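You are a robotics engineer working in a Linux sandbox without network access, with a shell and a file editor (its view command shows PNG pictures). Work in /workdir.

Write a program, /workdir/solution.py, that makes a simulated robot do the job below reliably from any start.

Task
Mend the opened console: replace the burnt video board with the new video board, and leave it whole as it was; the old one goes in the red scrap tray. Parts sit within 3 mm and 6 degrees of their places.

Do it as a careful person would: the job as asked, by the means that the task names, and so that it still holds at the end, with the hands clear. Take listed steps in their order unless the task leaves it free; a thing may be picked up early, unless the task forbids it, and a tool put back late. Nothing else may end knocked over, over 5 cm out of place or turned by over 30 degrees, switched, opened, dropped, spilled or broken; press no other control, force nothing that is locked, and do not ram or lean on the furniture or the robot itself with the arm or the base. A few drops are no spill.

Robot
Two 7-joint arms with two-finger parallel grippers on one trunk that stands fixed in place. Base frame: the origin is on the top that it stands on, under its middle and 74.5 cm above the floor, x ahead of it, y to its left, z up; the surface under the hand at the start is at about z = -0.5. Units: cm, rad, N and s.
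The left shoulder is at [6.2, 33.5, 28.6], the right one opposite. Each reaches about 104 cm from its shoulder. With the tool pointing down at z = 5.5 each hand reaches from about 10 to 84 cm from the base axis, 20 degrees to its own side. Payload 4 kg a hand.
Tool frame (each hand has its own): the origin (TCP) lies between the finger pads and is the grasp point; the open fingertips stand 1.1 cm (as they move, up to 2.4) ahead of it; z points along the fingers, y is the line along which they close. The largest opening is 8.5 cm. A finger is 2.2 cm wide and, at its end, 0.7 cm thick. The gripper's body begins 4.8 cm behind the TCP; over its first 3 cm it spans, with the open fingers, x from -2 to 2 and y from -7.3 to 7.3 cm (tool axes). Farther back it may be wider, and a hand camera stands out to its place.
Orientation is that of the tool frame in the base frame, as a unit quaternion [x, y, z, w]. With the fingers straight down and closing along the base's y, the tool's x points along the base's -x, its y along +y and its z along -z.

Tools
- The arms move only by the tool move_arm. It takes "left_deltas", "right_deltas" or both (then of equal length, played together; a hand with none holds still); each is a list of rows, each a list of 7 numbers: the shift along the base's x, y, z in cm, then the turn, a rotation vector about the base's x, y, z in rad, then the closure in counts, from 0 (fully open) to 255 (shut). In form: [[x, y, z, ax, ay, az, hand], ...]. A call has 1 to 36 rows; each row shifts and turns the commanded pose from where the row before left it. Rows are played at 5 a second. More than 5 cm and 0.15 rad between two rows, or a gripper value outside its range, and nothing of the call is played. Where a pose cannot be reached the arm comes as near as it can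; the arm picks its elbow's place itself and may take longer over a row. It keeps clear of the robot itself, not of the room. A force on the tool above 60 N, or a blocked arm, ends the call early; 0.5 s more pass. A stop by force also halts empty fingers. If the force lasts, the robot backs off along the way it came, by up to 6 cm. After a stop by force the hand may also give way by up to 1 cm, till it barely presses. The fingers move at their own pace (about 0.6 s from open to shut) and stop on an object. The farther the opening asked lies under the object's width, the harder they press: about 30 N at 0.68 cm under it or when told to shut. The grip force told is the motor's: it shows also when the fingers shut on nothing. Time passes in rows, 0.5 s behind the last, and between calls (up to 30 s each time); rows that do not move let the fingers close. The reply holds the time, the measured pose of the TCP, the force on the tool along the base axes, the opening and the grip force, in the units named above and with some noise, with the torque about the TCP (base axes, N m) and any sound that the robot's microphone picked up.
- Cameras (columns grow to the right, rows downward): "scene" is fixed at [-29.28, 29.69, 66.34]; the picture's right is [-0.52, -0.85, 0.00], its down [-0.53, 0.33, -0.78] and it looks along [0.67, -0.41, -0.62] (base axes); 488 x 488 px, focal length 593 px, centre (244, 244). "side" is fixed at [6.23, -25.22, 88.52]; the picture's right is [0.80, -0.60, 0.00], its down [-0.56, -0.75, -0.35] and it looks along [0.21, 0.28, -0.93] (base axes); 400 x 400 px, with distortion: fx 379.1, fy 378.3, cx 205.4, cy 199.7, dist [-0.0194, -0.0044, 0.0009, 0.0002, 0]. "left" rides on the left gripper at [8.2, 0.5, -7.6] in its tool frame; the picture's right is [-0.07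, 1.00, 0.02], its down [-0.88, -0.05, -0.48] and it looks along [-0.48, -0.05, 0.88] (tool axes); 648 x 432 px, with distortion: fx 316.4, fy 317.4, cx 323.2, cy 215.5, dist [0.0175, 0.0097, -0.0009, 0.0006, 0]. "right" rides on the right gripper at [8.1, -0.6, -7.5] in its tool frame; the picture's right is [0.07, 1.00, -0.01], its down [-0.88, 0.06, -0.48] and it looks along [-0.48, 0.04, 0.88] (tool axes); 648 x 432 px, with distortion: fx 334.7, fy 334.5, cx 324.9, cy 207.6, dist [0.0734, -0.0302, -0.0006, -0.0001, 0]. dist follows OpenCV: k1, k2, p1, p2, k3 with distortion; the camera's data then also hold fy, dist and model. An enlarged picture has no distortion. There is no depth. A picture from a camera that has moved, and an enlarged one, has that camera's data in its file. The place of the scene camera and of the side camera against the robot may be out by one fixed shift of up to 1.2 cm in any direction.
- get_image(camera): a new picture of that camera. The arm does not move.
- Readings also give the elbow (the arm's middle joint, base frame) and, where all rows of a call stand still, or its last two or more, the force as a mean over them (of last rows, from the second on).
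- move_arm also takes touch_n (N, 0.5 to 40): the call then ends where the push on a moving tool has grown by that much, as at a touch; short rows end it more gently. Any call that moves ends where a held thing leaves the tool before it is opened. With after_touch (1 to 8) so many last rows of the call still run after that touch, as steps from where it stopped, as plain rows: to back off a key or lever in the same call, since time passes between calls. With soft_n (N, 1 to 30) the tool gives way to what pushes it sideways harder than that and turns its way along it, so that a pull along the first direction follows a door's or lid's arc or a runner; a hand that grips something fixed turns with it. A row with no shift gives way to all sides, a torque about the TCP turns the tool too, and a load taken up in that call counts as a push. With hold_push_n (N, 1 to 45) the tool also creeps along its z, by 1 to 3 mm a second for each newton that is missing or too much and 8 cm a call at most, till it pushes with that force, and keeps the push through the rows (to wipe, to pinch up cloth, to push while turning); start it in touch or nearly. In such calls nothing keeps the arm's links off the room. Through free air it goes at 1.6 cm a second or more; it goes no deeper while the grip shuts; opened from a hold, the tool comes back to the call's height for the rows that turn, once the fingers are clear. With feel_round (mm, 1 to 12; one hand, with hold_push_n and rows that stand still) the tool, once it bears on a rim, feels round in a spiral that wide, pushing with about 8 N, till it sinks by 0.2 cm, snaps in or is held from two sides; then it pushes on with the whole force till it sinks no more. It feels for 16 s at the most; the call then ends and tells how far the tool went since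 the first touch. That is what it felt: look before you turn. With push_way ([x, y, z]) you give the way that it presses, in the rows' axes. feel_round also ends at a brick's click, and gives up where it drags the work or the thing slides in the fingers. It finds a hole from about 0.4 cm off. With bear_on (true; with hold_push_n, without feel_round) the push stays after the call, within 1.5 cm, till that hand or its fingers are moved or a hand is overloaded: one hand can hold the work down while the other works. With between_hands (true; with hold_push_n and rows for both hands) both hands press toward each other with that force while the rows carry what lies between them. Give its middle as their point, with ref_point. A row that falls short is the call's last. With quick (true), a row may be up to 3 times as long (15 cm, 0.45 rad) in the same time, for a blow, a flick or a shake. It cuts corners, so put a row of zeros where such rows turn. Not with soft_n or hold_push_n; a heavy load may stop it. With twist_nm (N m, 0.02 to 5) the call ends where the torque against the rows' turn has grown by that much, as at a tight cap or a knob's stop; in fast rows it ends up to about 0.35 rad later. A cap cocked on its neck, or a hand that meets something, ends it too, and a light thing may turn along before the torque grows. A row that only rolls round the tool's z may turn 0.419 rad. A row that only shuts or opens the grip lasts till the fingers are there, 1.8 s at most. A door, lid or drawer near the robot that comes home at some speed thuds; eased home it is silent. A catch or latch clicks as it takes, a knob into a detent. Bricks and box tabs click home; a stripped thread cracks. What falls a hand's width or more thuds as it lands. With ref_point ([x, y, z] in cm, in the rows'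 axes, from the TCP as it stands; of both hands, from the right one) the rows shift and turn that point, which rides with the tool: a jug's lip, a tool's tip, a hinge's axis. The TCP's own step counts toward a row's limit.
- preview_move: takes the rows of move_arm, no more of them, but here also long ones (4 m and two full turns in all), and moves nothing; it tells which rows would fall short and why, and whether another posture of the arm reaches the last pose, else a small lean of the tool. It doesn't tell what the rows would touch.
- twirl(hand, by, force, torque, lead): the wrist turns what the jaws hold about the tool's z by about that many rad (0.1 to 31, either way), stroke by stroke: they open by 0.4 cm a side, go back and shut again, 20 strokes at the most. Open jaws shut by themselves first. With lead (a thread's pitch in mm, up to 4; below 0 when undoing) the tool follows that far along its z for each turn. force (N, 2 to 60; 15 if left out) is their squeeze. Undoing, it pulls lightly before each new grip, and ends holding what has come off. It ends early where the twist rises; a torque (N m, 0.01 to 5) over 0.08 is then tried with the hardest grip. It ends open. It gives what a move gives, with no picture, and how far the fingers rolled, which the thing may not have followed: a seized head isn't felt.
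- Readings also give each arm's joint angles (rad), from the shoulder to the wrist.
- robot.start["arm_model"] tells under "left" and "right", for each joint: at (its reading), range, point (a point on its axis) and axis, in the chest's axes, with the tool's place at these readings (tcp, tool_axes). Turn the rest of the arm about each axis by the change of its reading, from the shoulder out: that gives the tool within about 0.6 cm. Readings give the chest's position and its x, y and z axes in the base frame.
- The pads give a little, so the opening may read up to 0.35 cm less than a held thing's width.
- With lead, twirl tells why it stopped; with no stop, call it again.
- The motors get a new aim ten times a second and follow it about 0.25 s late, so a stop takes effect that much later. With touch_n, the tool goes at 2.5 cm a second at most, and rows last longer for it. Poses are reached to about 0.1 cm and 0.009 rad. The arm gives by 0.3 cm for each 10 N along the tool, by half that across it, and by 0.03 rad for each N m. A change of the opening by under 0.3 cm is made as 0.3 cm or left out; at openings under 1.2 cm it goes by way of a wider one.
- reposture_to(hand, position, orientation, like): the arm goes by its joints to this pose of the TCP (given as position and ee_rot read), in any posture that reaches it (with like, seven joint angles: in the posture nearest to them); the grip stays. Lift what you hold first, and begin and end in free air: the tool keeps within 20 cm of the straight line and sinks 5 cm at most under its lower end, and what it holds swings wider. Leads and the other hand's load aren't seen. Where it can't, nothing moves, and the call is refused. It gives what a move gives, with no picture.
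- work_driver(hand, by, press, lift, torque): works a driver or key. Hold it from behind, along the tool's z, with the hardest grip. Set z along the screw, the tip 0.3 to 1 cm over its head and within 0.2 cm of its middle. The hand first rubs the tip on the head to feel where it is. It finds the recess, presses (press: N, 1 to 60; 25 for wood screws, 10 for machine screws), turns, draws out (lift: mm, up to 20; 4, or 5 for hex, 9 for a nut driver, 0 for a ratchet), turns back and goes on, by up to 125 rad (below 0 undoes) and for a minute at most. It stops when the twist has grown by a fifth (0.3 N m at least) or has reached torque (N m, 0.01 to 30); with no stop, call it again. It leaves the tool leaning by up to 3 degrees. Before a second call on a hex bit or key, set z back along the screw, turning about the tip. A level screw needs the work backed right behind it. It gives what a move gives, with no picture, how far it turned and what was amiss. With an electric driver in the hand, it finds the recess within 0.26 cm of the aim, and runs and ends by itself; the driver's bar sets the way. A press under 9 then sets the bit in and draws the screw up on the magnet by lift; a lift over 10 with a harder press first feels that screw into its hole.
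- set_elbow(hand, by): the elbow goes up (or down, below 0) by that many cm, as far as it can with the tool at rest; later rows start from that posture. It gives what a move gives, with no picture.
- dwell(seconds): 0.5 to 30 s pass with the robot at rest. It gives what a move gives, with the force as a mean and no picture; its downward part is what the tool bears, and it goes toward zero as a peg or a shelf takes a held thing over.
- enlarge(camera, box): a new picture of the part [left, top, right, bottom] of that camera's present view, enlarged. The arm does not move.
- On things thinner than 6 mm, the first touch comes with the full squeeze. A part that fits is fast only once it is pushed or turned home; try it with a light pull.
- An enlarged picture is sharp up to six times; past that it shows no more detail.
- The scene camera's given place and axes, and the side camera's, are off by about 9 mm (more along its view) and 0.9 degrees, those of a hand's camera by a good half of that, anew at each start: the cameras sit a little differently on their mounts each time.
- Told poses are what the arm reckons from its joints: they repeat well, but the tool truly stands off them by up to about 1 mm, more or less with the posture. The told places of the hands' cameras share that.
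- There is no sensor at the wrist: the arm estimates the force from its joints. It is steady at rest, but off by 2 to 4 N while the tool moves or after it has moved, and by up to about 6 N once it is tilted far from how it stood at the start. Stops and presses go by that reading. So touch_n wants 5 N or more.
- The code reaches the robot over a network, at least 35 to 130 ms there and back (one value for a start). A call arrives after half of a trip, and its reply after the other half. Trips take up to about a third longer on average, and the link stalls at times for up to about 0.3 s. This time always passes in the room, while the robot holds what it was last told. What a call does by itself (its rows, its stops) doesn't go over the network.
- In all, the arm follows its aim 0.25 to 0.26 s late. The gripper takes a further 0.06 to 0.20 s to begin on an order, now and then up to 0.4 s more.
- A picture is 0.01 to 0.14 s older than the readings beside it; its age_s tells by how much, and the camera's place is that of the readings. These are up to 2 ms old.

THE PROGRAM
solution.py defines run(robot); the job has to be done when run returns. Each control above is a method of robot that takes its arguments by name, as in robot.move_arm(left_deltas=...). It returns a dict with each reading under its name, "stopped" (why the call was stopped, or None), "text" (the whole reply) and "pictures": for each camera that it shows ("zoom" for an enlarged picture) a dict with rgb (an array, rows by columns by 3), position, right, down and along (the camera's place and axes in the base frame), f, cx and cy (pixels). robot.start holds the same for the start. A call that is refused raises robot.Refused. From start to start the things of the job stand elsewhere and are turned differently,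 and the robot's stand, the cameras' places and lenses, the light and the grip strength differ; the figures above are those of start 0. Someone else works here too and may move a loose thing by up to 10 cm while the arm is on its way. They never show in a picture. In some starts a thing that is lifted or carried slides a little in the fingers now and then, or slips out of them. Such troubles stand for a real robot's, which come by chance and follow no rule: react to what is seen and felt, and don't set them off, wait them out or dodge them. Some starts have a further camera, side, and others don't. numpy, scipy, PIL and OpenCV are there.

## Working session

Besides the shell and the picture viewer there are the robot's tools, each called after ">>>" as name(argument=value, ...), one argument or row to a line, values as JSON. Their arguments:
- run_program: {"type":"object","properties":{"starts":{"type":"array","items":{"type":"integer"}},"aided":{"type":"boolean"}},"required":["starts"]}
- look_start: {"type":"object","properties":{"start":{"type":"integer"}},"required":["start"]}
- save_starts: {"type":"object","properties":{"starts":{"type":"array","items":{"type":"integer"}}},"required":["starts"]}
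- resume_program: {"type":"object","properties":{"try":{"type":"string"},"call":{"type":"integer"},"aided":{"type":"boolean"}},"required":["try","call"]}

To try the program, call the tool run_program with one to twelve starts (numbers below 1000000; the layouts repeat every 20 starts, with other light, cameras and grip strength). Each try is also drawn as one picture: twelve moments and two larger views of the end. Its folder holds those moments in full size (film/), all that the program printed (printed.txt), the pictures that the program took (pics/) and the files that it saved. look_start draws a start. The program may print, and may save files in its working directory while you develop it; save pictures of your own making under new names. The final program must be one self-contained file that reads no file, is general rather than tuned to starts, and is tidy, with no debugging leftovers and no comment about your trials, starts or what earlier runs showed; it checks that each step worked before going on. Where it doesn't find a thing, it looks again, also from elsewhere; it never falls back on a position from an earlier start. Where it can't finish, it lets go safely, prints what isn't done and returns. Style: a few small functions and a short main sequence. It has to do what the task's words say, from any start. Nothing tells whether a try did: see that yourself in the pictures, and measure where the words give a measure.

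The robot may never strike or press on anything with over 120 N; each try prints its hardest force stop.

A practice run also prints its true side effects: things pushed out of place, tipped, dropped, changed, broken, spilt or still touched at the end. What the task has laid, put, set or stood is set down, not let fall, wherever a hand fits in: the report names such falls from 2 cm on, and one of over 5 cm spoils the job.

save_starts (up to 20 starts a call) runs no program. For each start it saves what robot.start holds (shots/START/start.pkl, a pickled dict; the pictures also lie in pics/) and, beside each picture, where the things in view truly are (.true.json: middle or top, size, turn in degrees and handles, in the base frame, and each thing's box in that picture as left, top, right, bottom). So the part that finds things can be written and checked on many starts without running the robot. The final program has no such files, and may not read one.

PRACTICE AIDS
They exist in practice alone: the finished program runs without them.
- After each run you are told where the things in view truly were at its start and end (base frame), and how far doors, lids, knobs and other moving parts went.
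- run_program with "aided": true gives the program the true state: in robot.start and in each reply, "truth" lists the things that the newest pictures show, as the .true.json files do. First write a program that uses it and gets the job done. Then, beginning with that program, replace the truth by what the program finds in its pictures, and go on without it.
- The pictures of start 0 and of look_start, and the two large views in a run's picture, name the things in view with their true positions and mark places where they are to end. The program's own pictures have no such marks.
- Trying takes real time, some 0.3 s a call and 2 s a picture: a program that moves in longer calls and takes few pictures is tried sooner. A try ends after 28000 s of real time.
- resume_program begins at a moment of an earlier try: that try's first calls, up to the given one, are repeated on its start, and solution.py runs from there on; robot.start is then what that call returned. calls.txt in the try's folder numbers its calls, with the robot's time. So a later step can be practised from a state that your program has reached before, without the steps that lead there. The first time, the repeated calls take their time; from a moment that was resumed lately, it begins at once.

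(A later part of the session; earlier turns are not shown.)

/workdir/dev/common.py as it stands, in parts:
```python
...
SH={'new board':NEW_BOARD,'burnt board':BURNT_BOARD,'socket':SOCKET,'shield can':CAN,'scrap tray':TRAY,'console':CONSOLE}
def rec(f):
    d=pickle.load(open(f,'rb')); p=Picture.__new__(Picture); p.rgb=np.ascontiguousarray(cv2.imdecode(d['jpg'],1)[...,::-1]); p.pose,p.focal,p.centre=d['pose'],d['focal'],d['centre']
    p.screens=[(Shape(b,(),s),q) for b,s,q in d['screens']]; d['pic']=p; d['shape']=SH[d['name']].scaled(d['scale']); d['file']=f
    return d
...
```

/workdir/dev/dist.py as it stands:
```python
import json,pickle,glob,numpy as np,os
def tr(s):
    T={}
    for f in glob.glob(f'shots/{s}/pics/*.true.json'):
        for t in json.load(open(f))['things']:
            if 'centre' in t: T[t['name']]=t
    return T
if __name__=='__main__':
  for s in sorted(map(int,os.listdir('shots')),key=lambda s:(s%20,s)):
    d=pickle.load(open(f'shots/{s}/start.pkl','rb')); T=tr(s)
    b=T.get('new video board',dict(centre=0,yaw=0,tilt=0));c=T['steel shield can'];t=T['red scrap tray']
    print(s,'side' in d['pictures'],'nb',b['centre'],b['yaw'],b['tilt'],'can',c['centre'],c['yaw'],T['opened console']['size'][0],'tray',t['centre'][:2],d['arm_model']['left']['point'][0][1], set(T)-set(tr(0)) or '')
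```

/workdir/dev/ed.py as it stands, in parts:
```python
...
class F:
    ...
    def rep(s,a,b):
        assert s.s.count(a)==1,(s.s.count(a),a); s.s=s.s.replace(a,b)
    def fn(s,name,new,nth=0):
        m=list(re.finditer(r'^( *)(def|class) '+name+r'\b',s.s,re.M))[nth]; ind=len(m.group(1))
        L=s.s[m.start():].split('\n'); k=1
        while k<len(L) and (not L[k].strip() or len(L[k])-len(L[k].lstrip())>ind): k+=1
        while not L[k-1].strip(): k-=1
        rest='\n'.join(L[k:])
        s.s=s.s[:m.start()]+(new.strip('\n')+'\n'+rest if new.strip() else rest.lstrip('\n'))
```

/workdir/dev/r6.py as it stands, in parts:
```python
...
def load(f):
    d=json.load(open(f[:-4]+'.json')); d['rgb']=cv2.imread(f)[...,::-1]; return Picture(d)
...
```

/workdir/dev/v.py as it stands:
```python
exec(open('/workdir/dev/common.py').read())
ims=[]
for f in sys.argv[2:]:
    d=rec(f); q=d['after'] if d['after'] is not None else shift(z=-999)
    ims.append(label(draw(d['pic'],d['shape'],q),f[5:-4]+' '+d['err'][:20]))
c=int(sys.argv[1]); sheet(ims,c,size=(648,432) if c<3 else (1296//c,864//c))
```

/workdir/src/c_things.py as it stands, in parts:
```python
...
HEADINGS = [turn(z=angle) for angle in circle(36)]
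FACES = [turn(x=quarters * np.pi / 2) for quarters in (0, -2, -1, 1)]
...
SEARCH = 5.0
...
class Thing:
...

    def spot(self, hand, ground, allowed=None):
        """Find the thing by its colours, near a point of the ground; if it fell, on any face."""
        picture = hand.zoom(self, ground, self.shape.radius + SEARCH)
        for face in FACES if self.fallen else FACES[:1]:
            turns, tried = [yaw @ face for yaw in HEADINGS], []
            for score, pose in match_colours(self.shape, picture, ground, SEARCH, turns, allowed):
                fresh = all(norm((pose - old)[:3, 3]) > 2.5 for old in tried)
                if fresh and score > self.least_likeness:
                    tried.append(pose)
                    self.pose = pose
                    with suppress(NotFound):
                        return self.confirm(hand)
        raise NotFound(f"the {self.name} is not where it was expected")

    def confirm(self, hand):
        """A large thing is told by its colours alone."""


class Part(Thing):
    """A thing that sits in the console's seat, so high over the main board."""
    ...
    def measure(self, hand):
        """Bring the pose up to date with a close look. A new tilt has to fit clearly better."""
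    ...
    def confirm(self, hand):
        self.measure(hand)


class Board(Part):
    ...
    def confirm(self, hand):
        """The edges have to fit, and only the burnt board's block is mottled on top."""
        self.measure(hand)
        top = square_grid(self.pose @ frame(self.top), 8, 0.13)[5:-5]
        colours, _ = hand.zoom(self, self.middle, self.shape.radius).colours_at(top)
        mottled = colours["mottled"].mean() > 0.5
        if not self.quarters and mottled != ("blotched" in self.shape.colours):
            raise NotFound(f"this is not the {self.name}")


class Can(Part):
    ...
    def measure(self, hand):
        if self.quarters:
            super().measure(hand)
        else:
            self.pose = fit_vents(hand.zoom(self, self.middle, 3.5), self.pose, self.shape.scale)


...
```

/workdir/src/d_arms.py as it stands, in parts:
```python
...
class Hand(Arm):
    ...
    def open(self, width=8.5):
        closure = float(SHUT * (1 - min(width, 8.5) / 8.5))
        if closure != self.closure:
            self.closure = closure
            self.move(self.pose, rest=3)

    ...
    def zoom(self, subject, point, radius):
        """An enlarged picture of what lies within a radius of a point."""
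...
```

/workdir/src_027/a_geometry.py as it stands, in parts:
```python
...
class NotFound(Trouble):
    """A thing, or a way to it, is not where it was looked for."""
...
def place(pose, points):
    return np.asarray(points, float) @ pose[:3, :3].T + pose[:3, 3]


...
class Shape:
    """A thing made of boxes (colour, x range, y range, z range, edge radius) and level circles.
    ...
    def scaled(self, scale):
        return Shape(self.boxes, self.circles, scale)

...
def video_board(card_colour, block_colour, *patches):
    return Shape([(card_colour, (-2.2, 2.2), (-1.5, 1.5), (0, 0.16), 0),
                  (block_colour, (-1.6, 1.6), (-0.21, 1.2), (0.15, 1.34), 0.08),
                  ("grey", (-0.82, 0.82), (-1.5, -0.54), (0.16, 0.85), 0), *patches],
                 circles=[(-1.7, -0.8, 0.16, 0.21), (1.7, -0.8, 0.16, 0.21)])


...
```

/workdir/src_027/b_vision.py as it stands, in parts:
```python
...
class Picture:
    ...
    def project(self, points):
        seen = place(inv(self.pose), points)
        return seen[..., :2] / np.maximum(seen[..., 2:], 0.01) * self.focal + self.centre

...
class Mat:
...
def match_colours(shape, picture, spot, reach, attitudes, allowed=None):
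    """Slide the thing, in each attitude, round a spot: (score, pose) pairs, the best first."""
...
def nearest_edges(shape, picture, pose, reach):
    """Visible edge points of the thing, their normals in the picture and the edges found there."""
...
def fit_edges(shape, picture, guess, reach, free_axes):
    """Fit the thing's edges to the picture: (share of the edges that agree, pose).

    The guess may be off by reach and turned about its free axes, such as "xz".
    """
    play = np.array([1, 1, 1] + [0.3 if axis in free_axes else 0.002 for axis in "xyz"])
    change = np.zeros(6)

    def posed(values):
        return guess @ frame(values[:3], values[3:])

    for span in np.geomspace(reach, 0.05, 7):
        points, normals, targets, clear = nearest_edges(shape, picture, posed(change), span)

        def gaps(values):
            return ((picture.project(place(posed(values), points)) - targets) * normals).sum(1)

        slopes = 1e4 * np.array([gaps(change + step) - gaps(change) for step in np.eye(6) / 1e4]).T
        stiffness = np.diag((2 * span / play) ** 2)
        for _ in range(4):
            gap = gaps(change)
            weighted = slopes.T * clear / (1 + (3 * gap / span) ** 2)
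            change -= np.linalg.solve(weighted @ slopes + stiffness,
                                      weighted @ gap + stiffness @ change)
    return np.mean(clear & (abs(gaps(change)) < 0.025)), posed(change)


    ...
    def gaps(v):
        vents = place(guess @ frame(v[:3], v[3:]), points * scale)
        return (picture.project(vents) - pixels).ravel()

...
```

```bash
cd /workdir && sed -n '160,167p;226,237p;292,317p' runs/030_start74/log.txt | sed 's/  */ /g' | cut -c1-200; ls runs/030_start74 | head -40 | tr '\n' ' '; python dev/v.py 2 runs/030_start74/193_measure_burnt.pkl runs/030_start74/231_measure_burnt.pkl runs/030_start74/250_measure_burnt.pkl runs/030_start74/286_spot_burnt.pkl
```

```text
145 186.0 MEASURE burnt board [36.62 -10.22 4.63] y-59.6 t0.2 => [36.64 -10.23 4.60] y-59.6 t0.1 [0.73 0.7 0.66 0.66 0.64 0.62 0.6 0.77 0.51 0.39 0.39 0.39 0.41] TRUE d [-0.07 0.07 -0. ] y -60.0 t 0
145 186.0 choose carry_over_tray 24 room 2.6 0.0s
145 186.0 > carry left
146 187.4 repo l dq 0.04 -> [37.17, -9.91, 8.89] F [1.4, 0.1, -2.0] w 3.32 q357 [-0.04 0.04 1.64] 
147 189.0 repo l dq 0.02 -> [36.7, -0.15, 8.91] F [0.2, 0.3, -2.4] w 3.32 q357 [ 0.01 -0.01 1.65] 
148 190.4 repo l dq 0.05 -> [36.59, 7.63, 8.94] F [-1.7, -1.4, -2.8] w 0.0 q357 [ 0.02 -0.02 1.64] stopped (left hand): the held thing left the tool; the commanded pose is now the measured one
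148 190.4 TROUBLE in carry the burnt board is not between the fingers
148 190.4 TROUBLE in scrap_burnt_board the burnt board is not between the fingers
188 231.4 choose best_grip 2 room 3.9 0.0s
188 231.4 > take_hold left burnt board
189 235.8 repo l dq 0.03 -> [38.77, 6.56, 11.64] F [-0.1, -0.9, -1.8] w 8.52 q357 [ 0.03 -0.02 2.09] 
190 237.2 repo l dq 0.02 -> [38.75, 6.51, 9.0] F [1.4, 0.6, -1.4] w 8.52 q357 [-0.02 -0.2 2.07] 
191 238.2 move l [0. 0.05 0.03] -> [38.75, 6.55, 9.0] F [-0.2, -1.1, 0.2] w 8.52 q357 [-0.02 -0.21 2.08] 
192 240.0 move l [0. 0. 0.] -> [38.75, 6.56, 9.11] F [1.5, 0.3, -0.9] w 4.32 q357 [-0.02 -0.21 2.08] 
193 240.0 MEASURE burnt board [37.24 5.59 2.85] y-52.8 t10.3 => [37.24 5.63 2.85] y-52.8 t10.2 [0.98] TRUE d [-0.06 0.09 0.04] y -53.0 t 11
194 241.3 move l [-0.32 -0.15 -1.94] -> [38.74, 6.29, 8.01] F [1.0, 1.8, 16.9] w 4.4 q357 [-0. -0.22 2.09] 
195 242.5 move l [-0.53 -0.01 -2.42] -> [38.66, 6.47, 8.06] F [0.6, -1.0, -1.4] w 4.76 q357 [-0.01 -0.22 2.09] stopped in row 3 (left hand): the force on the tool changed by as much as was asked; the 
195 242.5 TROUBLE in take_hold the fingers met something beside the burnt board
195 242.5 TROUBLE in pick_up the fingers met something beside the burnt board
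195 242.5 TROUBLE in scrap_burnt_board the fingers met something beside the burnt board
232 278.4 choose put_right 36 room 2.9 0.0s
232 278.4 > free_place left
232 278.4 choose best_view 48 room 3.8 0.0s
232 278.4 choose step_aside 520 room 3.7 0.3s
233 280.4 repo r dq 0.03 -> [34.99, -10.21, 14.68] F [-0.2, 0.6, 0.8] w 8.52 q357 [-0.03 0.01 0.12] 
234 281.8 repo r dq 0.01 -> [35.27, -20.12, 14.69] F [0.2, -0.1, 1.6] w 8.52 q357 [ 0.01 -0.01 0.1 ] 
235 283.4 repo r dq 0.01 -> [35.65, -29.92, 14.66] F [-0.3, -0.3, 0.3] w 8.52 q357 [-0.01 0. 0.04] 
236 285.0 repo r dq 0.02 -> [36.04, -39.77, 14.67] F [0.9, 0.5, 0.6] w 8.52 q357 [ 0.02 -0.01 0.01] 
237 286.0 move r [-0.04 0.02 -0. ] -> [35.93, -39.69, 14.62] F [0.6, 0.7, 0.8] w 8.52 q357 [ 0.02 -0. 0. ] 
238 287.1 repo l dq 0.02 -> [35.65, 6.38, 15.5] F [-0.1, -0.1, -2.6] w 8.52 q357 [-0.02 0.01 2.39] 
239 288.3 repo l dq 0.05 -> [32.88, -0.11, 15.41] F [1.8, -0.5, -1.7] w 8.52 q357 [-0.05 0.03 2.37] 
240 289.4 repo l dq 0.02 -> [30.14, -6.51, 15.39] F [-0.2, 1.0, -2.4] w 8.52 q357 [-0.02 0.02 2.39] 
241 290.6 repo l dq 0.02 -> [27.47, -12.94, 15.48] F [-0.1, 2.2, -1.8] w 8.52 q357 [-0.02 0.01 2.39] 
242 291.6 move l [-0.03 0.02 -0.05] -> [27.38, -12.9, 15.45] F [0.3, 2.1, -0.6] w 8.52 q357 [-0.02 0.01 2.39] 
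243 291.6 choose free_place 483 room 5.0 0.2s
243 291.6 > take_hold left burnt board
244 296.2 repo l dq 0.03 -> [30.73, -6.69, 15.47] F [2.5, -1.2, 0.0] w 8.52 q357 [-0.03 0.02 1.21] 
245 300.3 repo l dq 0.01 -> [34.12, -0.55, 15.44] F [0.6, 0.8, 0.4] w 8.52 q357 [ 0.01 -0.01 0.07] 
246 304.4 repo l dq 0.01 -> [37.52, 5.68, 15.42] F [-1.7, -0.1, -0.6] w 8.52 q357 [ 0.01 -0.01 -1.1 ] 
247 305.8 repo l dq 0.02 -> [37.48, 5.68, 9.15] F [1.0, -3.5, -0.9] w 8.52 q357 [-0.02 -0.21 -1.07] 
248 306.8 move l [0.04 0.01 0.01] -> [37.54, 5.77, 9.16] F [1.7, -0.1, 1.3] w 8.52 q357 [-0.02 -0.2 -1.08] 
249 308.6 move l [0. 0. 0.] -> [37.54, 5.77, 9.16] F [1.8, -0.2, 1.3] w 4.36 q357 [-0.02 -0.2 -1.08] 
250 308.6 match charred reach 1.5 0.81 [37.91 4.61 4.33] y-36.2 t40.8
250 308.6 match charred reach 1.5 0.89 [37.80 5.51 3.91] y118.0 t32.6
250 308.6 MEASURE burnt board [37.23 5.65 2.85] y-53.9 t10.2 => the burnt board is not where it was expected [0.41 0.41 0.41 0.16 0.17 0.12 0.25 0.31 0.24 0.14 0.13 0.16 0.13 0.17 0.21 0.16 0.15 0.27 
250 308.6 TROUBLE in take_hold the burnt board is not where it was expected
011_spot_console.pkl 078_measure_shield.pkl 1003_spot_burnt.pkl 1004_measure_burnt.pkl 1005_measure_burnt.pkl 1006_measure_burnt.pkl 1007_measure_burnt.pkl 1008_measure_burnt.pkl 100_measure_shield.pkl 1014_spot_burnt.pkl 1015_measure_burnt.pkl 1016_measure_burnt.pkl 1017_measure_burnt.pkl 1018_measure_burnt.pkl 1019_measure_burnt.pkl 1020_measure_burnt.pkl 1021_measure_burnt.pkl 1022_measure_burnt.pkl 1023_measure_burnt.pkl 1032_spot_burnt.pkl 1033_measure_burnt.pkl 1034_measure_burnt.pkl 1035_measure_burnt.pkl 1036_measure_burnt.pkl 1037_measure_burnt.pkl 1038_measure_burnt.pkl 1039_measure_burnt.pkl 1053_measure_burnt.pkl 1065_spot_console.pkl 1070_measure_socket.pkl 1074_spot_scrap.pkl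 1080_spot_burnt.pkl 1081_measure_burnt.pkl 1082_measure_burnt.pkl 1083_measure_burnt.pkl 1084_measure_burnt.pkl 1085_measure_burnt.pkl 1086_measure_burnt.pkl 1095_spot_burnt.pkl 1096_measure_burnt.pkl 
```

View /tmp/a.png

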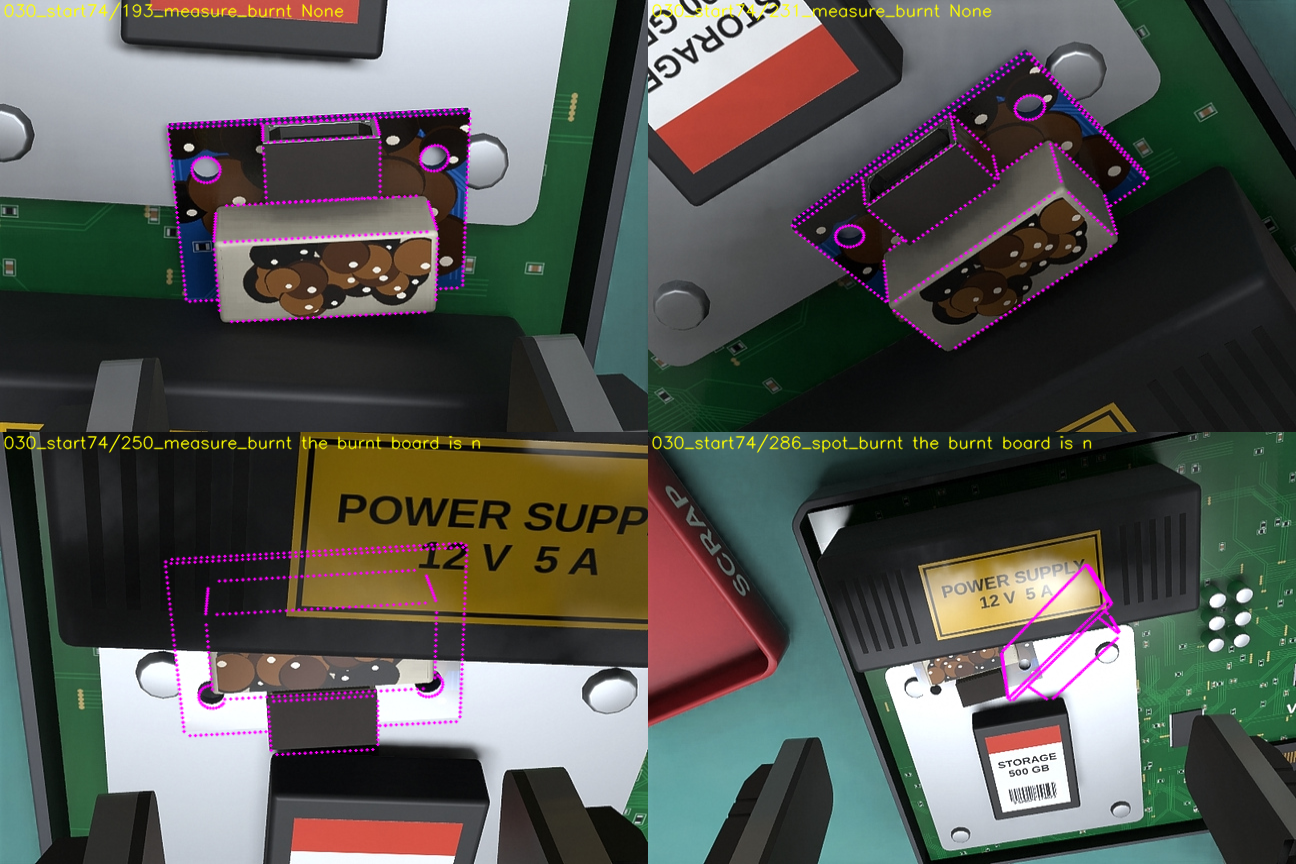

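```bash
cd /workdir && grep -nE "TROUBLE in (take_hold|put_right|roll_on|set_down|carry|find )|> put_right|> roll_on|> set_down|> fit|FAILED|SPOT (burnt|new)" runs/030_start74/log.txt | grep -v "=> the" | sed 's/  */ /g' | cut -c1-150 | sed -n '8,60p'; cat runs/030_start74/printed.txt | head -20
```

```text
291:232 278.4 > put_right burnt board
317:250 308.6 TROUBLE in take_hold the burnt board is not where it was expected
318:250 308.6 TROUBLE in put_right the burnt board is not where it was expected
1328:779 958.4 SPOT burnt board [37.23 5.65 2.85] y-53.9 t10.2 => [47.69 -22.13 2.27] y-64.4 t180.0 [0.8] TRUE d [ 10.19 -27.73 -1.93] y -54.0 t 11
1340:788 962.9 SPOT burnt board [47.69 -22.13 2.27] y-64.4 t180.0 => [48.17 -22.45 1.27] y-64.4 t180.0 [0.71 0.82] TRUE d [ 10.67 -28.05 -2.93] y -54.
1341:788 962.9 > put_right burnt board
1360:802 983.1 TROUBLE in take_hold the fingers met something beside the burnt board
1361:802 983.1 TROUBLE in put_right the fingers met something beside the burnt board
1406:833 1012.5 SPOT burnt board [48.25 -22.50 1.06] y-64.5 t180.0 => [48.19 -22.45 1.25] y-64.5 t180.0 [0.77] TRUE d [ 10.69 -28.05 -2.94] y -54.0 t 
1417:841 1015.9 SPOT burnt board [48.19 -22.45 1.25] y-64.5 t180.0 => [48.22 -22.46 1.19] y-64.5 t180.0 [0.73 0.82] TRUE d [ 10.72 -28.06 -3. ] y -54.
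1418:841 1015.9 > put_right burnt board
1437:855 1043.2 TROUBLE in take_hold the fingers met something beside the burnt board
1438:855 1043.2 TROUBLE in put_right the fingers met something beside the burnt board
1481:882 1067.3 SPOT burnt board [48.22 -22.52 1.05] y-64.4 t180.0 => [48.22 -22.61 1.30] y-64.4 t180.0 [0.75 0.7 0.77 0.69 0.58 0.72 0.58 0.66 0.58 0
1492:890 1071.8 SPOT burnt board [48.22 -22.61 1.30] y-64.4 t180.0 => [48.23 -22.64 1.42] y-64.4 t180.0 [0.77] TRUE d [ 10.73 -28.24 -2.78] y -54.0 t 
1493:890 1071.8 > put_right burnt board
1512:904 1096.0 TROUBLE in take_hold the burnt board is not between the fingers
1513:904 1096.0 TROUBLE in put_right the burnt board is not between the fingers
1698:1009 1207.8 SPOT burnt board [48.25 -22.55 1.06] y-64.5 t180.0 => [56.14 -12.68 1.97] y98.2 t56.4 [0.23 0.26 0.3 0.24 0.31 0.25 0.29 0.31 0.34 0.
1772:1040 1241.8 SPOT burnt board [56.14 -12.68 1.97] y98.2 t56.4 => [55.86 -8.77 1.08] y104.1 t61.7 [0.17 0.18 0.24 0.13 0.1 0.14 0.14 0.31 0.29 0.27
1773:1040 1241.8 > put_right burnt board
1796:1056 1276.3 TROUBLE in take_hold the burnt board is not between the fingers
1797:1056 1276.3 TROUBLE in put_right the burnt board is not between the fingers
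2000:1158 1418.3 SPOT burnt board [55.76 -7.51 0.59] y112.5 t48.3 => [56.06 -12.18 1.95] y98.6 t56.7 [0.14 0.16 0.18 0.27 0.3 0.26 0.29 0.3 0.29 0.32 
2848:1582 1953.8 SPOT burnt board [56.06 -12.18 1.95] y98.6 t56.7 => [37.25 5.66 2.91] y-55.1 t11.3 [0.43 0.46 0.61 0.44 0.33 0.25 0.25 0.78 0.78 0.66
2858:1589 1963.8 TROUBLE in take_hold the fingers met something beside the burnt board
Trouble: the burnt board is not between the fingers.
Trouble: the fingers met something beside the burnt board.
Trouble: the burnt board is not where it was expected.
Trouble: the fingers met something beside the burnt board.
Trouble: the fingers met something beside the burnt board.
Trouble: the burnt board is not between the fingers.
Trouble: the burnt board is not between the fingers.
Trouble: the fingers met something beside the burnt board.
Not done: put the burnt board in the scrap tray; fit the new board; put the shield can back.
calls 1591 real 2518 s cpu 821
```

```bash
cd /workdir && ls runs/030_start74/ | grep -E "^(77[0-9]|78[0-9]|100[0-9]|103[0-9])_" | tr '\n' ' '; python dev/v.py 2 runs/030_start74/778_measure_burnt.pkl runs/030_start74/787_measure_burnt.pkl runs/030_start74/1008_measure_burnt.pkl runs/030_start74/1039_measure_burnt.pkl; ls runs/030_start74 | grep -v pkl
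```

```text
1003_spot_burnt.pkl 1004_measure_burnt.pkl 1005_measure_burnt.pkl 1006_measure_burnt.pkl 1007_measure_burnt.pkl 1008_measure_burnt.pkl 1032_spot_burnt.pkl 1033_measure_burnt.pkl 1034_measure_burnt.pkl 1035_measure_burnt.pkl 1036_measure_burnt.pkl 1037_measure_burnt.pkl 1038_measure_burnt.pkl 1039_measure_burnt.pkl 775_spot_burnt.pkl 776_measure_burnt.pkl 778_measure_burnt.pkl 784_spot_burnt.pkl 785_measure_burnt.pkl 787_measure_burnt.pkl calls.txt
film
film.png
log.txt
pics
printed.txt
solution.py
```

View /tmp/a.png

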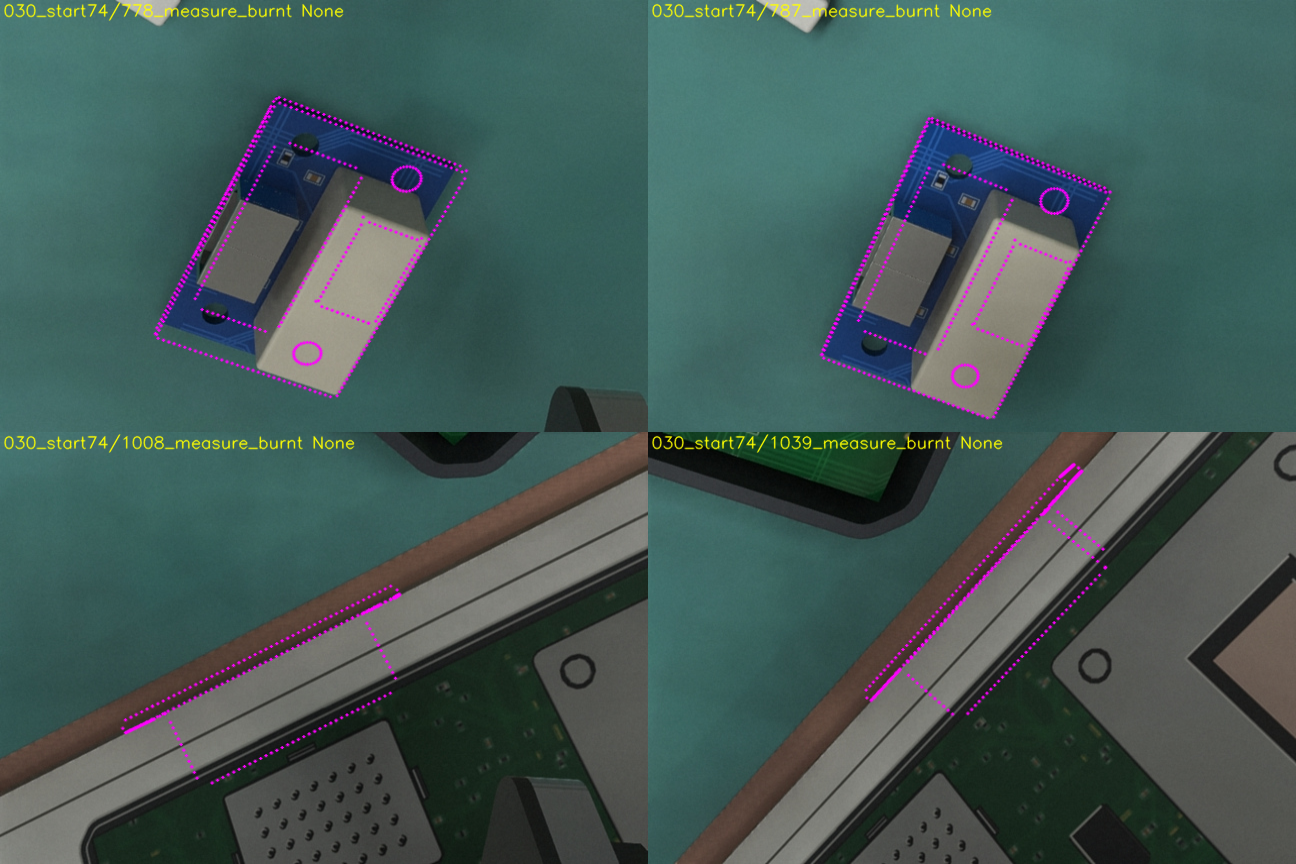

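```bash
cd /workdir && cp -r src src_030 && cat dev/r2.py dev/ed.py dev/common.py; cat /tmp/boards /tmp/cans | tr '\n' ' '; cat dev/bench_fit.py
```

```text
from common import *
ims=[]
g0=fit_edges; S=[]
def fit_edges(*a):
    r=g0(*a); S.append(r[0]); return r
import common; common.fit_edges=fit_edges
m0=match_colours
def mc(*a):
    r=m0(*a)
    if a[3]>2: print('   match %.2f'%r[0][0],ps(r[0][1]))
    return r
common.match_colours=mc
for f in sys.argv[1:]:
    d=rec('runs/'+f+'.pkl'); t=d['truth']; n=int(f.split('start')[1].split('/')[0]); b,_=bench_of(n)
    th={'new board':b.new,'shield can':b.can,'burnt board':b.burnt}[d['name']]; th.shape=d['shape']; th.pose=d['before']; th.fallen=True
    S.clear(); t0=time.time()
    try: th.spot(FakeHand(d['pic']),d['args'][0],(lambda p: ~b.in_console(p)) if th is b.can else None); r='ok'
    except NotFound as e: r='FAIL'
    print(f,r,ps(th.pose),'q',th.quarters,'d',th.middle-t['centre'],t['yaw'],t['tilt'],'n',len(S),'max %.2f'%max(S,default=0),'%.1fs'%(time.time()-t0))
    ims.append(label(draw(d['pic'],th.shape,th.pose),f+' '+r))
sheet(ims,2)
import re
class F:
    def __init__(s,k): import glob; s.f=glob.glob(f'/workdir/src/{k}_*.py')[0]; s.s=open(s.f).read()
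    def __enter__(s): return s
    def __exit__(s,*a):
        if a[0] is None: open(s.f,'w').write(s.s)
    def rep(s,a,b):
        assert s.s.count(a)==1,(s.s.count(a),a); s.s=s.s.replace(a,b)
    def fn(s,name,new,nth=0):
        m=list(re.finditer(r'^( *)(def|class) '+name+r'\b',s.s,re.M))[nth]; ind=len(m.group(1))
        L=s.s[m.start():].split('\n'); k=1
        while k<len(L) and (not L[k].strip() or len(L[k])-len(L[k].lstrip())>ind): k+=1
        while not L[k-1].strip(): k-=1
        rest='\n'.join(L[k:])
        s.s=s.s[:m.start()]+(new.strip('\n')+'\n'+rest if new.strip() else rest.lstrip('\n'))
import sys,glob,pickle,time,os,json
sys.path.insert(0,'/workdir/dev')
exec(''.join(open(f).read() for f in sorted(glob.glob('/workdir/src/[a-z]_*.py'))))
np.set_printoptions(suppress=True,linewidth=170,precision=3)
from dist import tr
def TT(s):
    T=tr(s%20); T.update(tr(s)); return T
def draw(pic,shape,pose,col=(255,0,255),im=None):
    im=pic.rgb[...,::-1].copy() if im is None else im
    p,_=shape.edges(place(inv(pose),pic.eye),.09 if shape.radius<5 else .3); w=place(pose,p); ok=pic.shows(w)&(shape.first_hit(pose,pic.eye,w)[1]>.985)
    for u in pic.project(w[ok]): cv2.circle(im,tuple(np.round(u*16).astype(int)),16,col,-1,cv2.LINE_AA,4)
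    return im
def sheet(ims,cols,out='/tmp/a.png',size=(648,432)):
    ims=[cv2.resize(i,size,interpolation=cv2.INTER_AREA) for i in ims]; ims+=[0*ims[0]]*(-len(ims)%cols)
    cv2.imwrite(out,np.vstack([np.hstack(ims[i:i+cols]) for i in range(0,len(ims),cols)]))
def ps(p): return '[%.2f %.2f %.2f] yaw %.1f tilt %.1f'%(*p[:3,3],np.degrees(heading(p)),np.degrees(np.arccos(min(1,p[2,2]))))
SH={'new board':NEW_BOARD,'burnt board':BURNT_BOARD,'socket':SOCKET,'shield can':CAN,'scrap tray':TRAY,'console':CONSOLE}
def rec(f):
    d=pickle.load(open(f,'rb')); p=Picture.__new__(Picture); p.rgb=np.ascontiguousarray(cv2.imdecode(d['jpg'],1)[...,::-1]); p.pose,p.focal,p.centre=d['pose'],d['focal'],d['centre']
    p.screens=[(Shape(b,(),s),q) for b,s,q in d['screens']]; d['pic']=p; d['shape']=SH[d['name']].scaled(d['scale']); d['file']=f
    return d
def label(im,t): cv2.putText(im,t,(3,16),0,.55,(0,255,255),1,cv2.LINE_AA); return im
class FakeRobot:
    Refused=KeyError
    def __init__(s,n): s.start=pickle.load(open(f'/workdir/shots/{n}/start.pkl','rb'))
def bench_of(n):
    b=Bench(FakeRobot(n)); T=TT(n); t=T['steel shield can']; sc=t['size'][0]/5.4
    for h in b.hands: h.bound_room()
    for th in (b.console,b.new,*b.seated): th.shape=th.shape.scaled(sc)
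    b.can.pose=level((*t['centre'][:2],t['foot_top_z'][0]),np.radians(t['yaw'])); b.settle_console(b.can)
    b.mat.height=b.console.pose[2,3]-1.7*sc
    return b,T
class FakeHand:
    def __init__(s,pic,load=None): s.pic,s.load=pic,load
    def zoom(s,*a): return s.pic
022_start33/361_spot_new 022_start33/371_spot_new 022_start35/348_spot_new 022_start35/376_spot_new 022_start36/306_spot_new 022_start36/326_spot_new 021_start26/455_spot_shield 021_start26/1234_spot_shield 021_start26/994_spot_shield 022_start32/600_spot_shield 022_start34/592_spot_shield 022_start36/452_spot_shield exec(open('/workdir/dev/common.py').read())
rng=np.random.default_rng(0)
for k in ('burnt','new','socket'):
  res={True:[],False:[]}
  for f in sorted(glob.glob(f'runs/0[12]*_start*/*measure_{k}.pkl'))[::int(sys.argv[1])]:
    d=rec(f)
    if d['err']!='None' or '014_start18' in f or ('014_start2/' in f and d['held']): continue
    for _ in range(2):
        P=Part(d['name'],d['shape'],0); T=d['after']
        P.pose=T@frame((0,*rng.uniform(-.5,.5,2)),(rng.uniform(-.25,.25),0,0)) if d['held'] else T@frame(rng.uniform(-.7,.7,3),rng.uniform(-1,1,3)*((.2,.2,.12) if k!='socket' else (0,0,.1)))
        try: P.measure(FakeHand(d['pic'],P if d['held'] else None)); w,r=difference(T,P.pose); o='ok' if norm(w)<.15 and norm(r)<.05 else 'near' if norm(w)<.3 and norm(r)<.12 else 'WRONG'
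        except Trouble: o='none'
        res[d['held']].append(o)
        if o=='WRONG': print(f,d['held'],w,r)
  for h in res: print(k,'held' if h else 'lying',{o:res[h].count(o) for o in set(res[h])},flush=True)
```

```bash
cd /workdir && cat > dev/list_tipped.py <<'E'
from common import *
seen=set()
for f in sorted(glob.glob('runs/0[23]*_start*/*_spot_*.pkl')):
    if not ('burnt' in f or 'new' in f or 'shield' in f): continue
    d=pickle.load(open(f,'rb')); t=d['truth']
    if not t or (t.get('tilt') or 0)<8: continue
    dist=norm((d['args'][0]-t['centre'])[:2])
    if dist>5.5: continue
    print(f[5:-4],'tilt',t['tilt'],'dist %.1f'%dist,d['err'][:20])
E
python dev/list_tipped.py > /tmp/tipped.txt; wc -l /tmp/tipped.txt; awk '{split($1,a,"/"); split(a[2],b,"_"); k=a[1]" "b[3]" "$3" "($6=="None"?"ok":"fail"); c[k]++} END{for(k in c) print k,c[k]}' /tmp/tipped.txt | sort
```

```text
115 /tmp/tipped.txt
020_start20 burnt 14 fail 2
020_start20 burnt 14 ok 2
020_start22 new 17 ok 1
021_start26 burnt 20 ok 2
021_start26 shield 168 fail 3
021_start26 shield 24 ok 1
022_start28 burnt 19 ok 2
022_start28 new 11 ok 1
022_start28 new 12 ok 2
022_start32 shield 180 fail 1
022_start33 burnt 19 ok 2
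022_start33 new 42 fail 2
022_start34 burnt 12 ok 2
022_start34 shield 180 fail 2
022_start35 burnt 19 ok 2
022_start35 new 10 ok 1
022_start35 new 180 fail 3
022_start36 burnt 19 ok 2
022_start36 new 43 ok 2
022_start36 shield 180 fail 1
023_start35 burnt 15 ok 2
024_start35 burnt 14 ok 2
024_start35 new 18 ok 1
025_start28 new 46 ok 1
025_start28 shield 180 ok 2
025_start29 burnt 18 ok 2
025_start29 shield 180 fail 2
025_start29 shield 180 ok 4
025_start30 burnt 14 ok 2
025_start30 new 48 ok 1
025_start30 shield 180 ok 2
025_start32 burnt 19 ok 2
025_start32 new 13 ok 1
025_start32 shield 18 ok 1
025_start33 new 10 ok 1
025_start33 new 44 ok 1
025_start33 shield 90 ok 4
025_start34 shield 180 ok 2
025_start36 shield 180 ok 4
025_start37 burnt 21 ok 2
025_start39 new 14 ok 1
025_start39 new 19 ok 1
025_start39 shield 17 ok 1
025_start40 burnt 17 ok 2
025_start40 shield 180 ok 4
025_start41 new 180 ok 4
025_start58 burnt 9 ok 2
026_start41 burnt 14 ok 2
026_start41 new 14 ok 1
026_start41 shield 180 ok 2
026_start58 burnt 17 ok 2
026_start58 new 34 ok 1
026_start58 shield 180 ok 2
027_start37 new 8 ok 1
027_start37 new 9 ok 1
027_start37 shield 180 ok 2
030_start73 burnt 21 ok 2
030_start74 burnt 11 fail 2
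030_start74 burnt 11 ok 5
030_start75 new 10 ok 1
030_start82 new 17 ok 1
```

```bash
cd /workdir && cat > dev/shares.py <<'E'
from common import *
def shares(shape,pic,pose):
    points,normals,targets,clear=nearest_edges(shape,pic,pose,0.05)
    gap=((pic.project(place(pose,points))-targets)*normals).sum(1)
    a=clear&(abs(gap)<.025)
    M=np.linalg.solve(normals.T@normals,normals[a].T@normals[a]); e=np.sort(np.linalg.eigvals(M).real)
    return a.mean(),e.mean(),e[0]
def holed(s):
    return Shape(s.boxes,list(s.circles)+[(x,y,0,r) for x,y,z,r in s.circles],s.scale)
R={}
for f in sorted(glob.glob('runs/0[23]*_start*/*_measure_*.pkl')):
    d=pickle.load(open(f,'rb')); t=d['truth']
    if d['err']!='None': continue
    P=Part(d['name'],SH[d['name']].scaled(d['scale']),0); P.pose=d['after']
    if d['name']=='shield can' and not P.quarters: continue
    if not t and d['name']!='socket': continue
    true=d['name']=='socket' or norm(P.middle-t['centre'])<1.2
    d=rec(f)
    try: s=shares(d['shape'],d['pic'],d['after'])
    except NotFound: continue
    if P.quarters and 'board' in d['name'] or not true: print(f,P.quarters,true,np.array(s),np.array(shares(holed(d['shape']),d['pic'],d['after'])))
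    R.setdefault((d['name'],d['held'],P.quarters!=0,true),[]).append(s)
for k in sorted(R):
    a=np.array(R[k]); print(k,len(a),'min',a.min(0),'p5',np.percentile(a,5,axis=0),'med',np.median(a,0),'max',a.max(0))
E
python dev/shares.py
```

```text
runs/020_start20/437_measure_burnt.pkl 0 False [0.925 0.936 0.901] [0.925 0.936 0.901]
runs/020_start20/480_measure_burnt.pkl 0 False [0.958 0.958 0.952] [0.958 0.958 0.952]
runs/020_start20/776_measure_burnt.pkl 0 False [0.895 0.892 0.863] [0.895 0.892 0.863]
runs/020_start20/811_measure_burnt.pkl 0 False [0.942 0.95  0.926] [0.942 0.95  0.926]
runs/025_start33/589_measure_shield.pkl -1 False [0.592 0.462 0.192] [0.592 0.462 0.192]
runs/025_start36/433_measure_shield.pkl -2 False [0.76  0.804 0.667] [0.76  0.804 0.667]
runs/025_start41/294_measure_new.pkl -2 True [0.948 0.949 0.945] [0.956 0.957 0.952]
runs/025_start41/324_measure_new.pkl -2 True [0.984 0.978 0.958] [0.986 0.982 0.967]
runs/025_start41/354_measure_new.pkl -2 True [0.99  0.987 0.976] [0.992 0.99  0.981]
runs/025_start41/384_measure_new.pkl -2 True [0.99  0.987 0.973] [0.992 0.989 0.978]
runs/030_start74/1008_measure_burnt.pkl 1 False [0.752 0.422 0.013] [0.752 0.422 0.013]
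runs/030_start74/1039_measure_burnt.pkl 1 False [0.761 0.429 0.003] [0.761 0.429 0.003]
runs/030_start74/1053_measure_burnt.pkl 1 False [0.849 0.496 0.013] [0.849 0.496 0.013]
runs/030_start74/1157_measure_burnt.pkl 1 False [0.733 0.409 0.009] [0.733 0.409 0.009]
runs/030_start74/1386_measure_burnt.pkl 0 False [0.685 0.522 0.269] [0.561 0.434 0.249]
runs/030_start74/452_measure_burnt.pkl 0 False [0.879 0.509 0.041] [0.879 0.509 0.041]
runs/030_start74/776_measure_burnt.pkl 0 False [0.953 0.949 0.922] [0.953 0.949 0.922]
runs/030_start74/778_measure_burnt.pkl -2 False [0.792 0.756 0.626] [0.678 0.644 0.499]
runs/030_start74/785_measure_burnt.pkl 0 False [0.904 0.917 0.87 ] [0.904 0.917 0.87 ]
runs/030_start74/787_measure_burnt.pkl -2 False [0.839 0.836 0.821] [0.707 0.7   0.652]
runs/030_start74/800_measure_burnt.pkl -2 False [0.804 0.804 0.783] [0.662 0.662 0.65 ]
runs/030_start74/830_measure_burnt.pkl 0 False [0.906 0.919 0.866] [0.906 0.919 0.866]
runs/030_start74/832_measure_burnt.pkl -2 False [0.765 0.765 0.696] [0.631 0.63  0.596]
runs/030_start74/838_measure_burnt.pkl 0 False [0.912 0.928 0.862] [0.912 0.928 0.862]
runs/030_start74/840_measure_burnt.pkl -2 False [0.838 0.838 0.745] [0.688 0.69  0.595]
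runs/030_start74/853_measure_burnt.pkl -2 False [0.814 0.814 0.8  ] [0.658 0.658 0.639]
runs/030_start74/879_measure_burnt.pkl 0 False [0.942 0.947 0.911] [0.942 0.947 0.911]
runs/030_start74/881_measure_burnt.pkl -2 False [0.735 0.735 0.637] [0.592 0.592 0.527]
runs/030_start74/887_measure_burnt.pkl 0 False [0.954 0.958 0.928] [0.954 0.958 0.928]
runs/030_start74/889_measure_burnt.pkl -2 False [0.77  0.77  0.706] [0.615 0.615 0.576]
runs/030_start74/901_measure_burnt.pkl -2 False [0.781 0.793 0.762] [0.669 0.661 0.635]
('burnt board', False, False, np.False_) 12 min [0.685 0.509 0.041] p5 [0.792 0.516 0.167] med [0.918 0.932 0.886] max [0.958 0.958 0.952]
('burnt board', False, False, np.True_) 200 min [0.699 0.722 0.516] p5 [0.781 0.804 0.677] med [0.859 0.879 0.807] max [0.993 0.993 0.992]
('burnt board', False, True, np.False_) 13 min [0.733 0.409 0.003] p5 [0.735 0.417 0.007] med [0.781 0.765 0.696] max [0.849 0.838 0.821]
('burnt board', True, False, np.True_) 80 min [0.621 0.68  0.505] p5 [0.652 0.714 0.551] med [0.717 0.791 0.638] max [0.973 0.985 0.971]
('new board', False, False, np.True_) 349 min [0.685 0.653 0.497] p5 [0.822 0.837 0.744] med [0.933 0.937 0.905] max [1. 1. 1.]
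('new board', False, True, np.True_) 4 min [0.948 0.949 0.945] p5 [0.954 0.953 0.947] med [0.987 0.982 0.966] max [0.99  0.987 0.976]
('new board', True, False, np.True_) 227 min [0.641 0.719 0.54 ] p5 [0.718 0.782 0.65 ] med [0.825 0.877 0.778] max [0.964 0.976 0.954]
('shield can', False, True, np.False_) 2 min [0.592 0.462 0.192] p5 [0.6   0.479 0.215] med [0.676 0.633 0.429] max [0.76  0.804 0.667]
('shield can', False, True, np.True_) 33 min [0.54  0.577 0.327] p5 [0.673 0.684 0.49 ] med [0.853 0.852 0.722] max [1. 1. 1.]
('socket', False, False, True) 153 min [0.499 0.499 0.321] p5 [0.866 0.885 0.822] med [0.979 0.976 0.96 ] max [1. 1. 1.]
```

```bash
cd /workdir && (time python dev/bench_fit.py 4) 2>&1 | tail -22 > /tmp/fit_before.txt; cat > /tmp/e.py <<'E'
import sys; sys.path.insert(0,'/workdir/dev')
from ed import F
with F('a') as f:
    f.rep('''                 circles=[(-1.7, -0.8, 0.16, 0.21), (1.7, -0.8, 0.16, 0.21)])''',
          '''                 circles=list(product((-1.7, 1.7), [-0.8], (0, 0.16), [0.21])))''')
with F('b') as f:
    f.rep('''    The guess may be off by reach and turned about its free axes, such as "xz".
''','''    The guess may be off by reach and turned about its free axes, such as "xz". All directions
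    count alike in the share, so that mere parallel lines do not pass for the thing.
''')
    f.rep('''    return np.mean(clear & (abs(gaps(change)) < 0.025)), posed(change)
''','''    agreeing = normals[clear & (abs(gaps(change)) < 0.025)]
    return np.trace(inv(normals.T @ normals) @ agreeing.T @ agreeing) / 2, posed(change)
''')
with F('c') as f:
    f.fn('spot','''
    def spot(self, hand, ground, allowed=None):
        """Find the thing by its colours, near a point of the ground; if it fell, on any face."""
        picture, lookalikes = hand.zoom(self, ground, self.shape.radius + SEARCH), []
        for face in FACES if self.fallen else FACES[:1]:
            turns, tried = [yaw @ face for yaw in HEADINGS], list(lookalikes)
            for score, pose in match_colours(self.shape, picture, ground, SEARCH, turns, allowed):
                self.pose = pose
                fresh = all(norm(self.middle - old) > 2.5 for old in tried)
                if fresh and score > self.least_likeness:
                    tried.append(self.middle)
                    with suppress(NotFound):
                        if self.confirm(hand):
                            return
                        lookalikes.append(self.middle)
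        raise NotFound(f"the {self.name} is not where it was expected")
''')
    f.rep('''        """A large thing is told by its colours alone."""
''','''        """Whether this really is the thing. A large one is told by its colours alone."""
        return True
''')
    f.rep('''    def confirm(self, hand):
        self.measure(hand)
''','''    def confirm(self, hand):
        self.measure(hand)
        return True
''')
    f.rep('''        if not self.quarters and mottled != ("blotched" in self.shape.colours):
            raise NotFound(f"this is not the {self.name}")
''','''        return self.quarters != 0 or mottled == ("blotched" in self.shape.colours)
''')
E
python /tmp/e.py && (time python dev/bench_fit.py 4) 2>&1 | tail -22 > /tmp/fit_after.txt; cat /tmp/fit_before.txt /tmp/fit_after.txt
```

```text
Still running in the background as job /tmp/bash_jobs.1000/87628f578060 (pid 9283).
```

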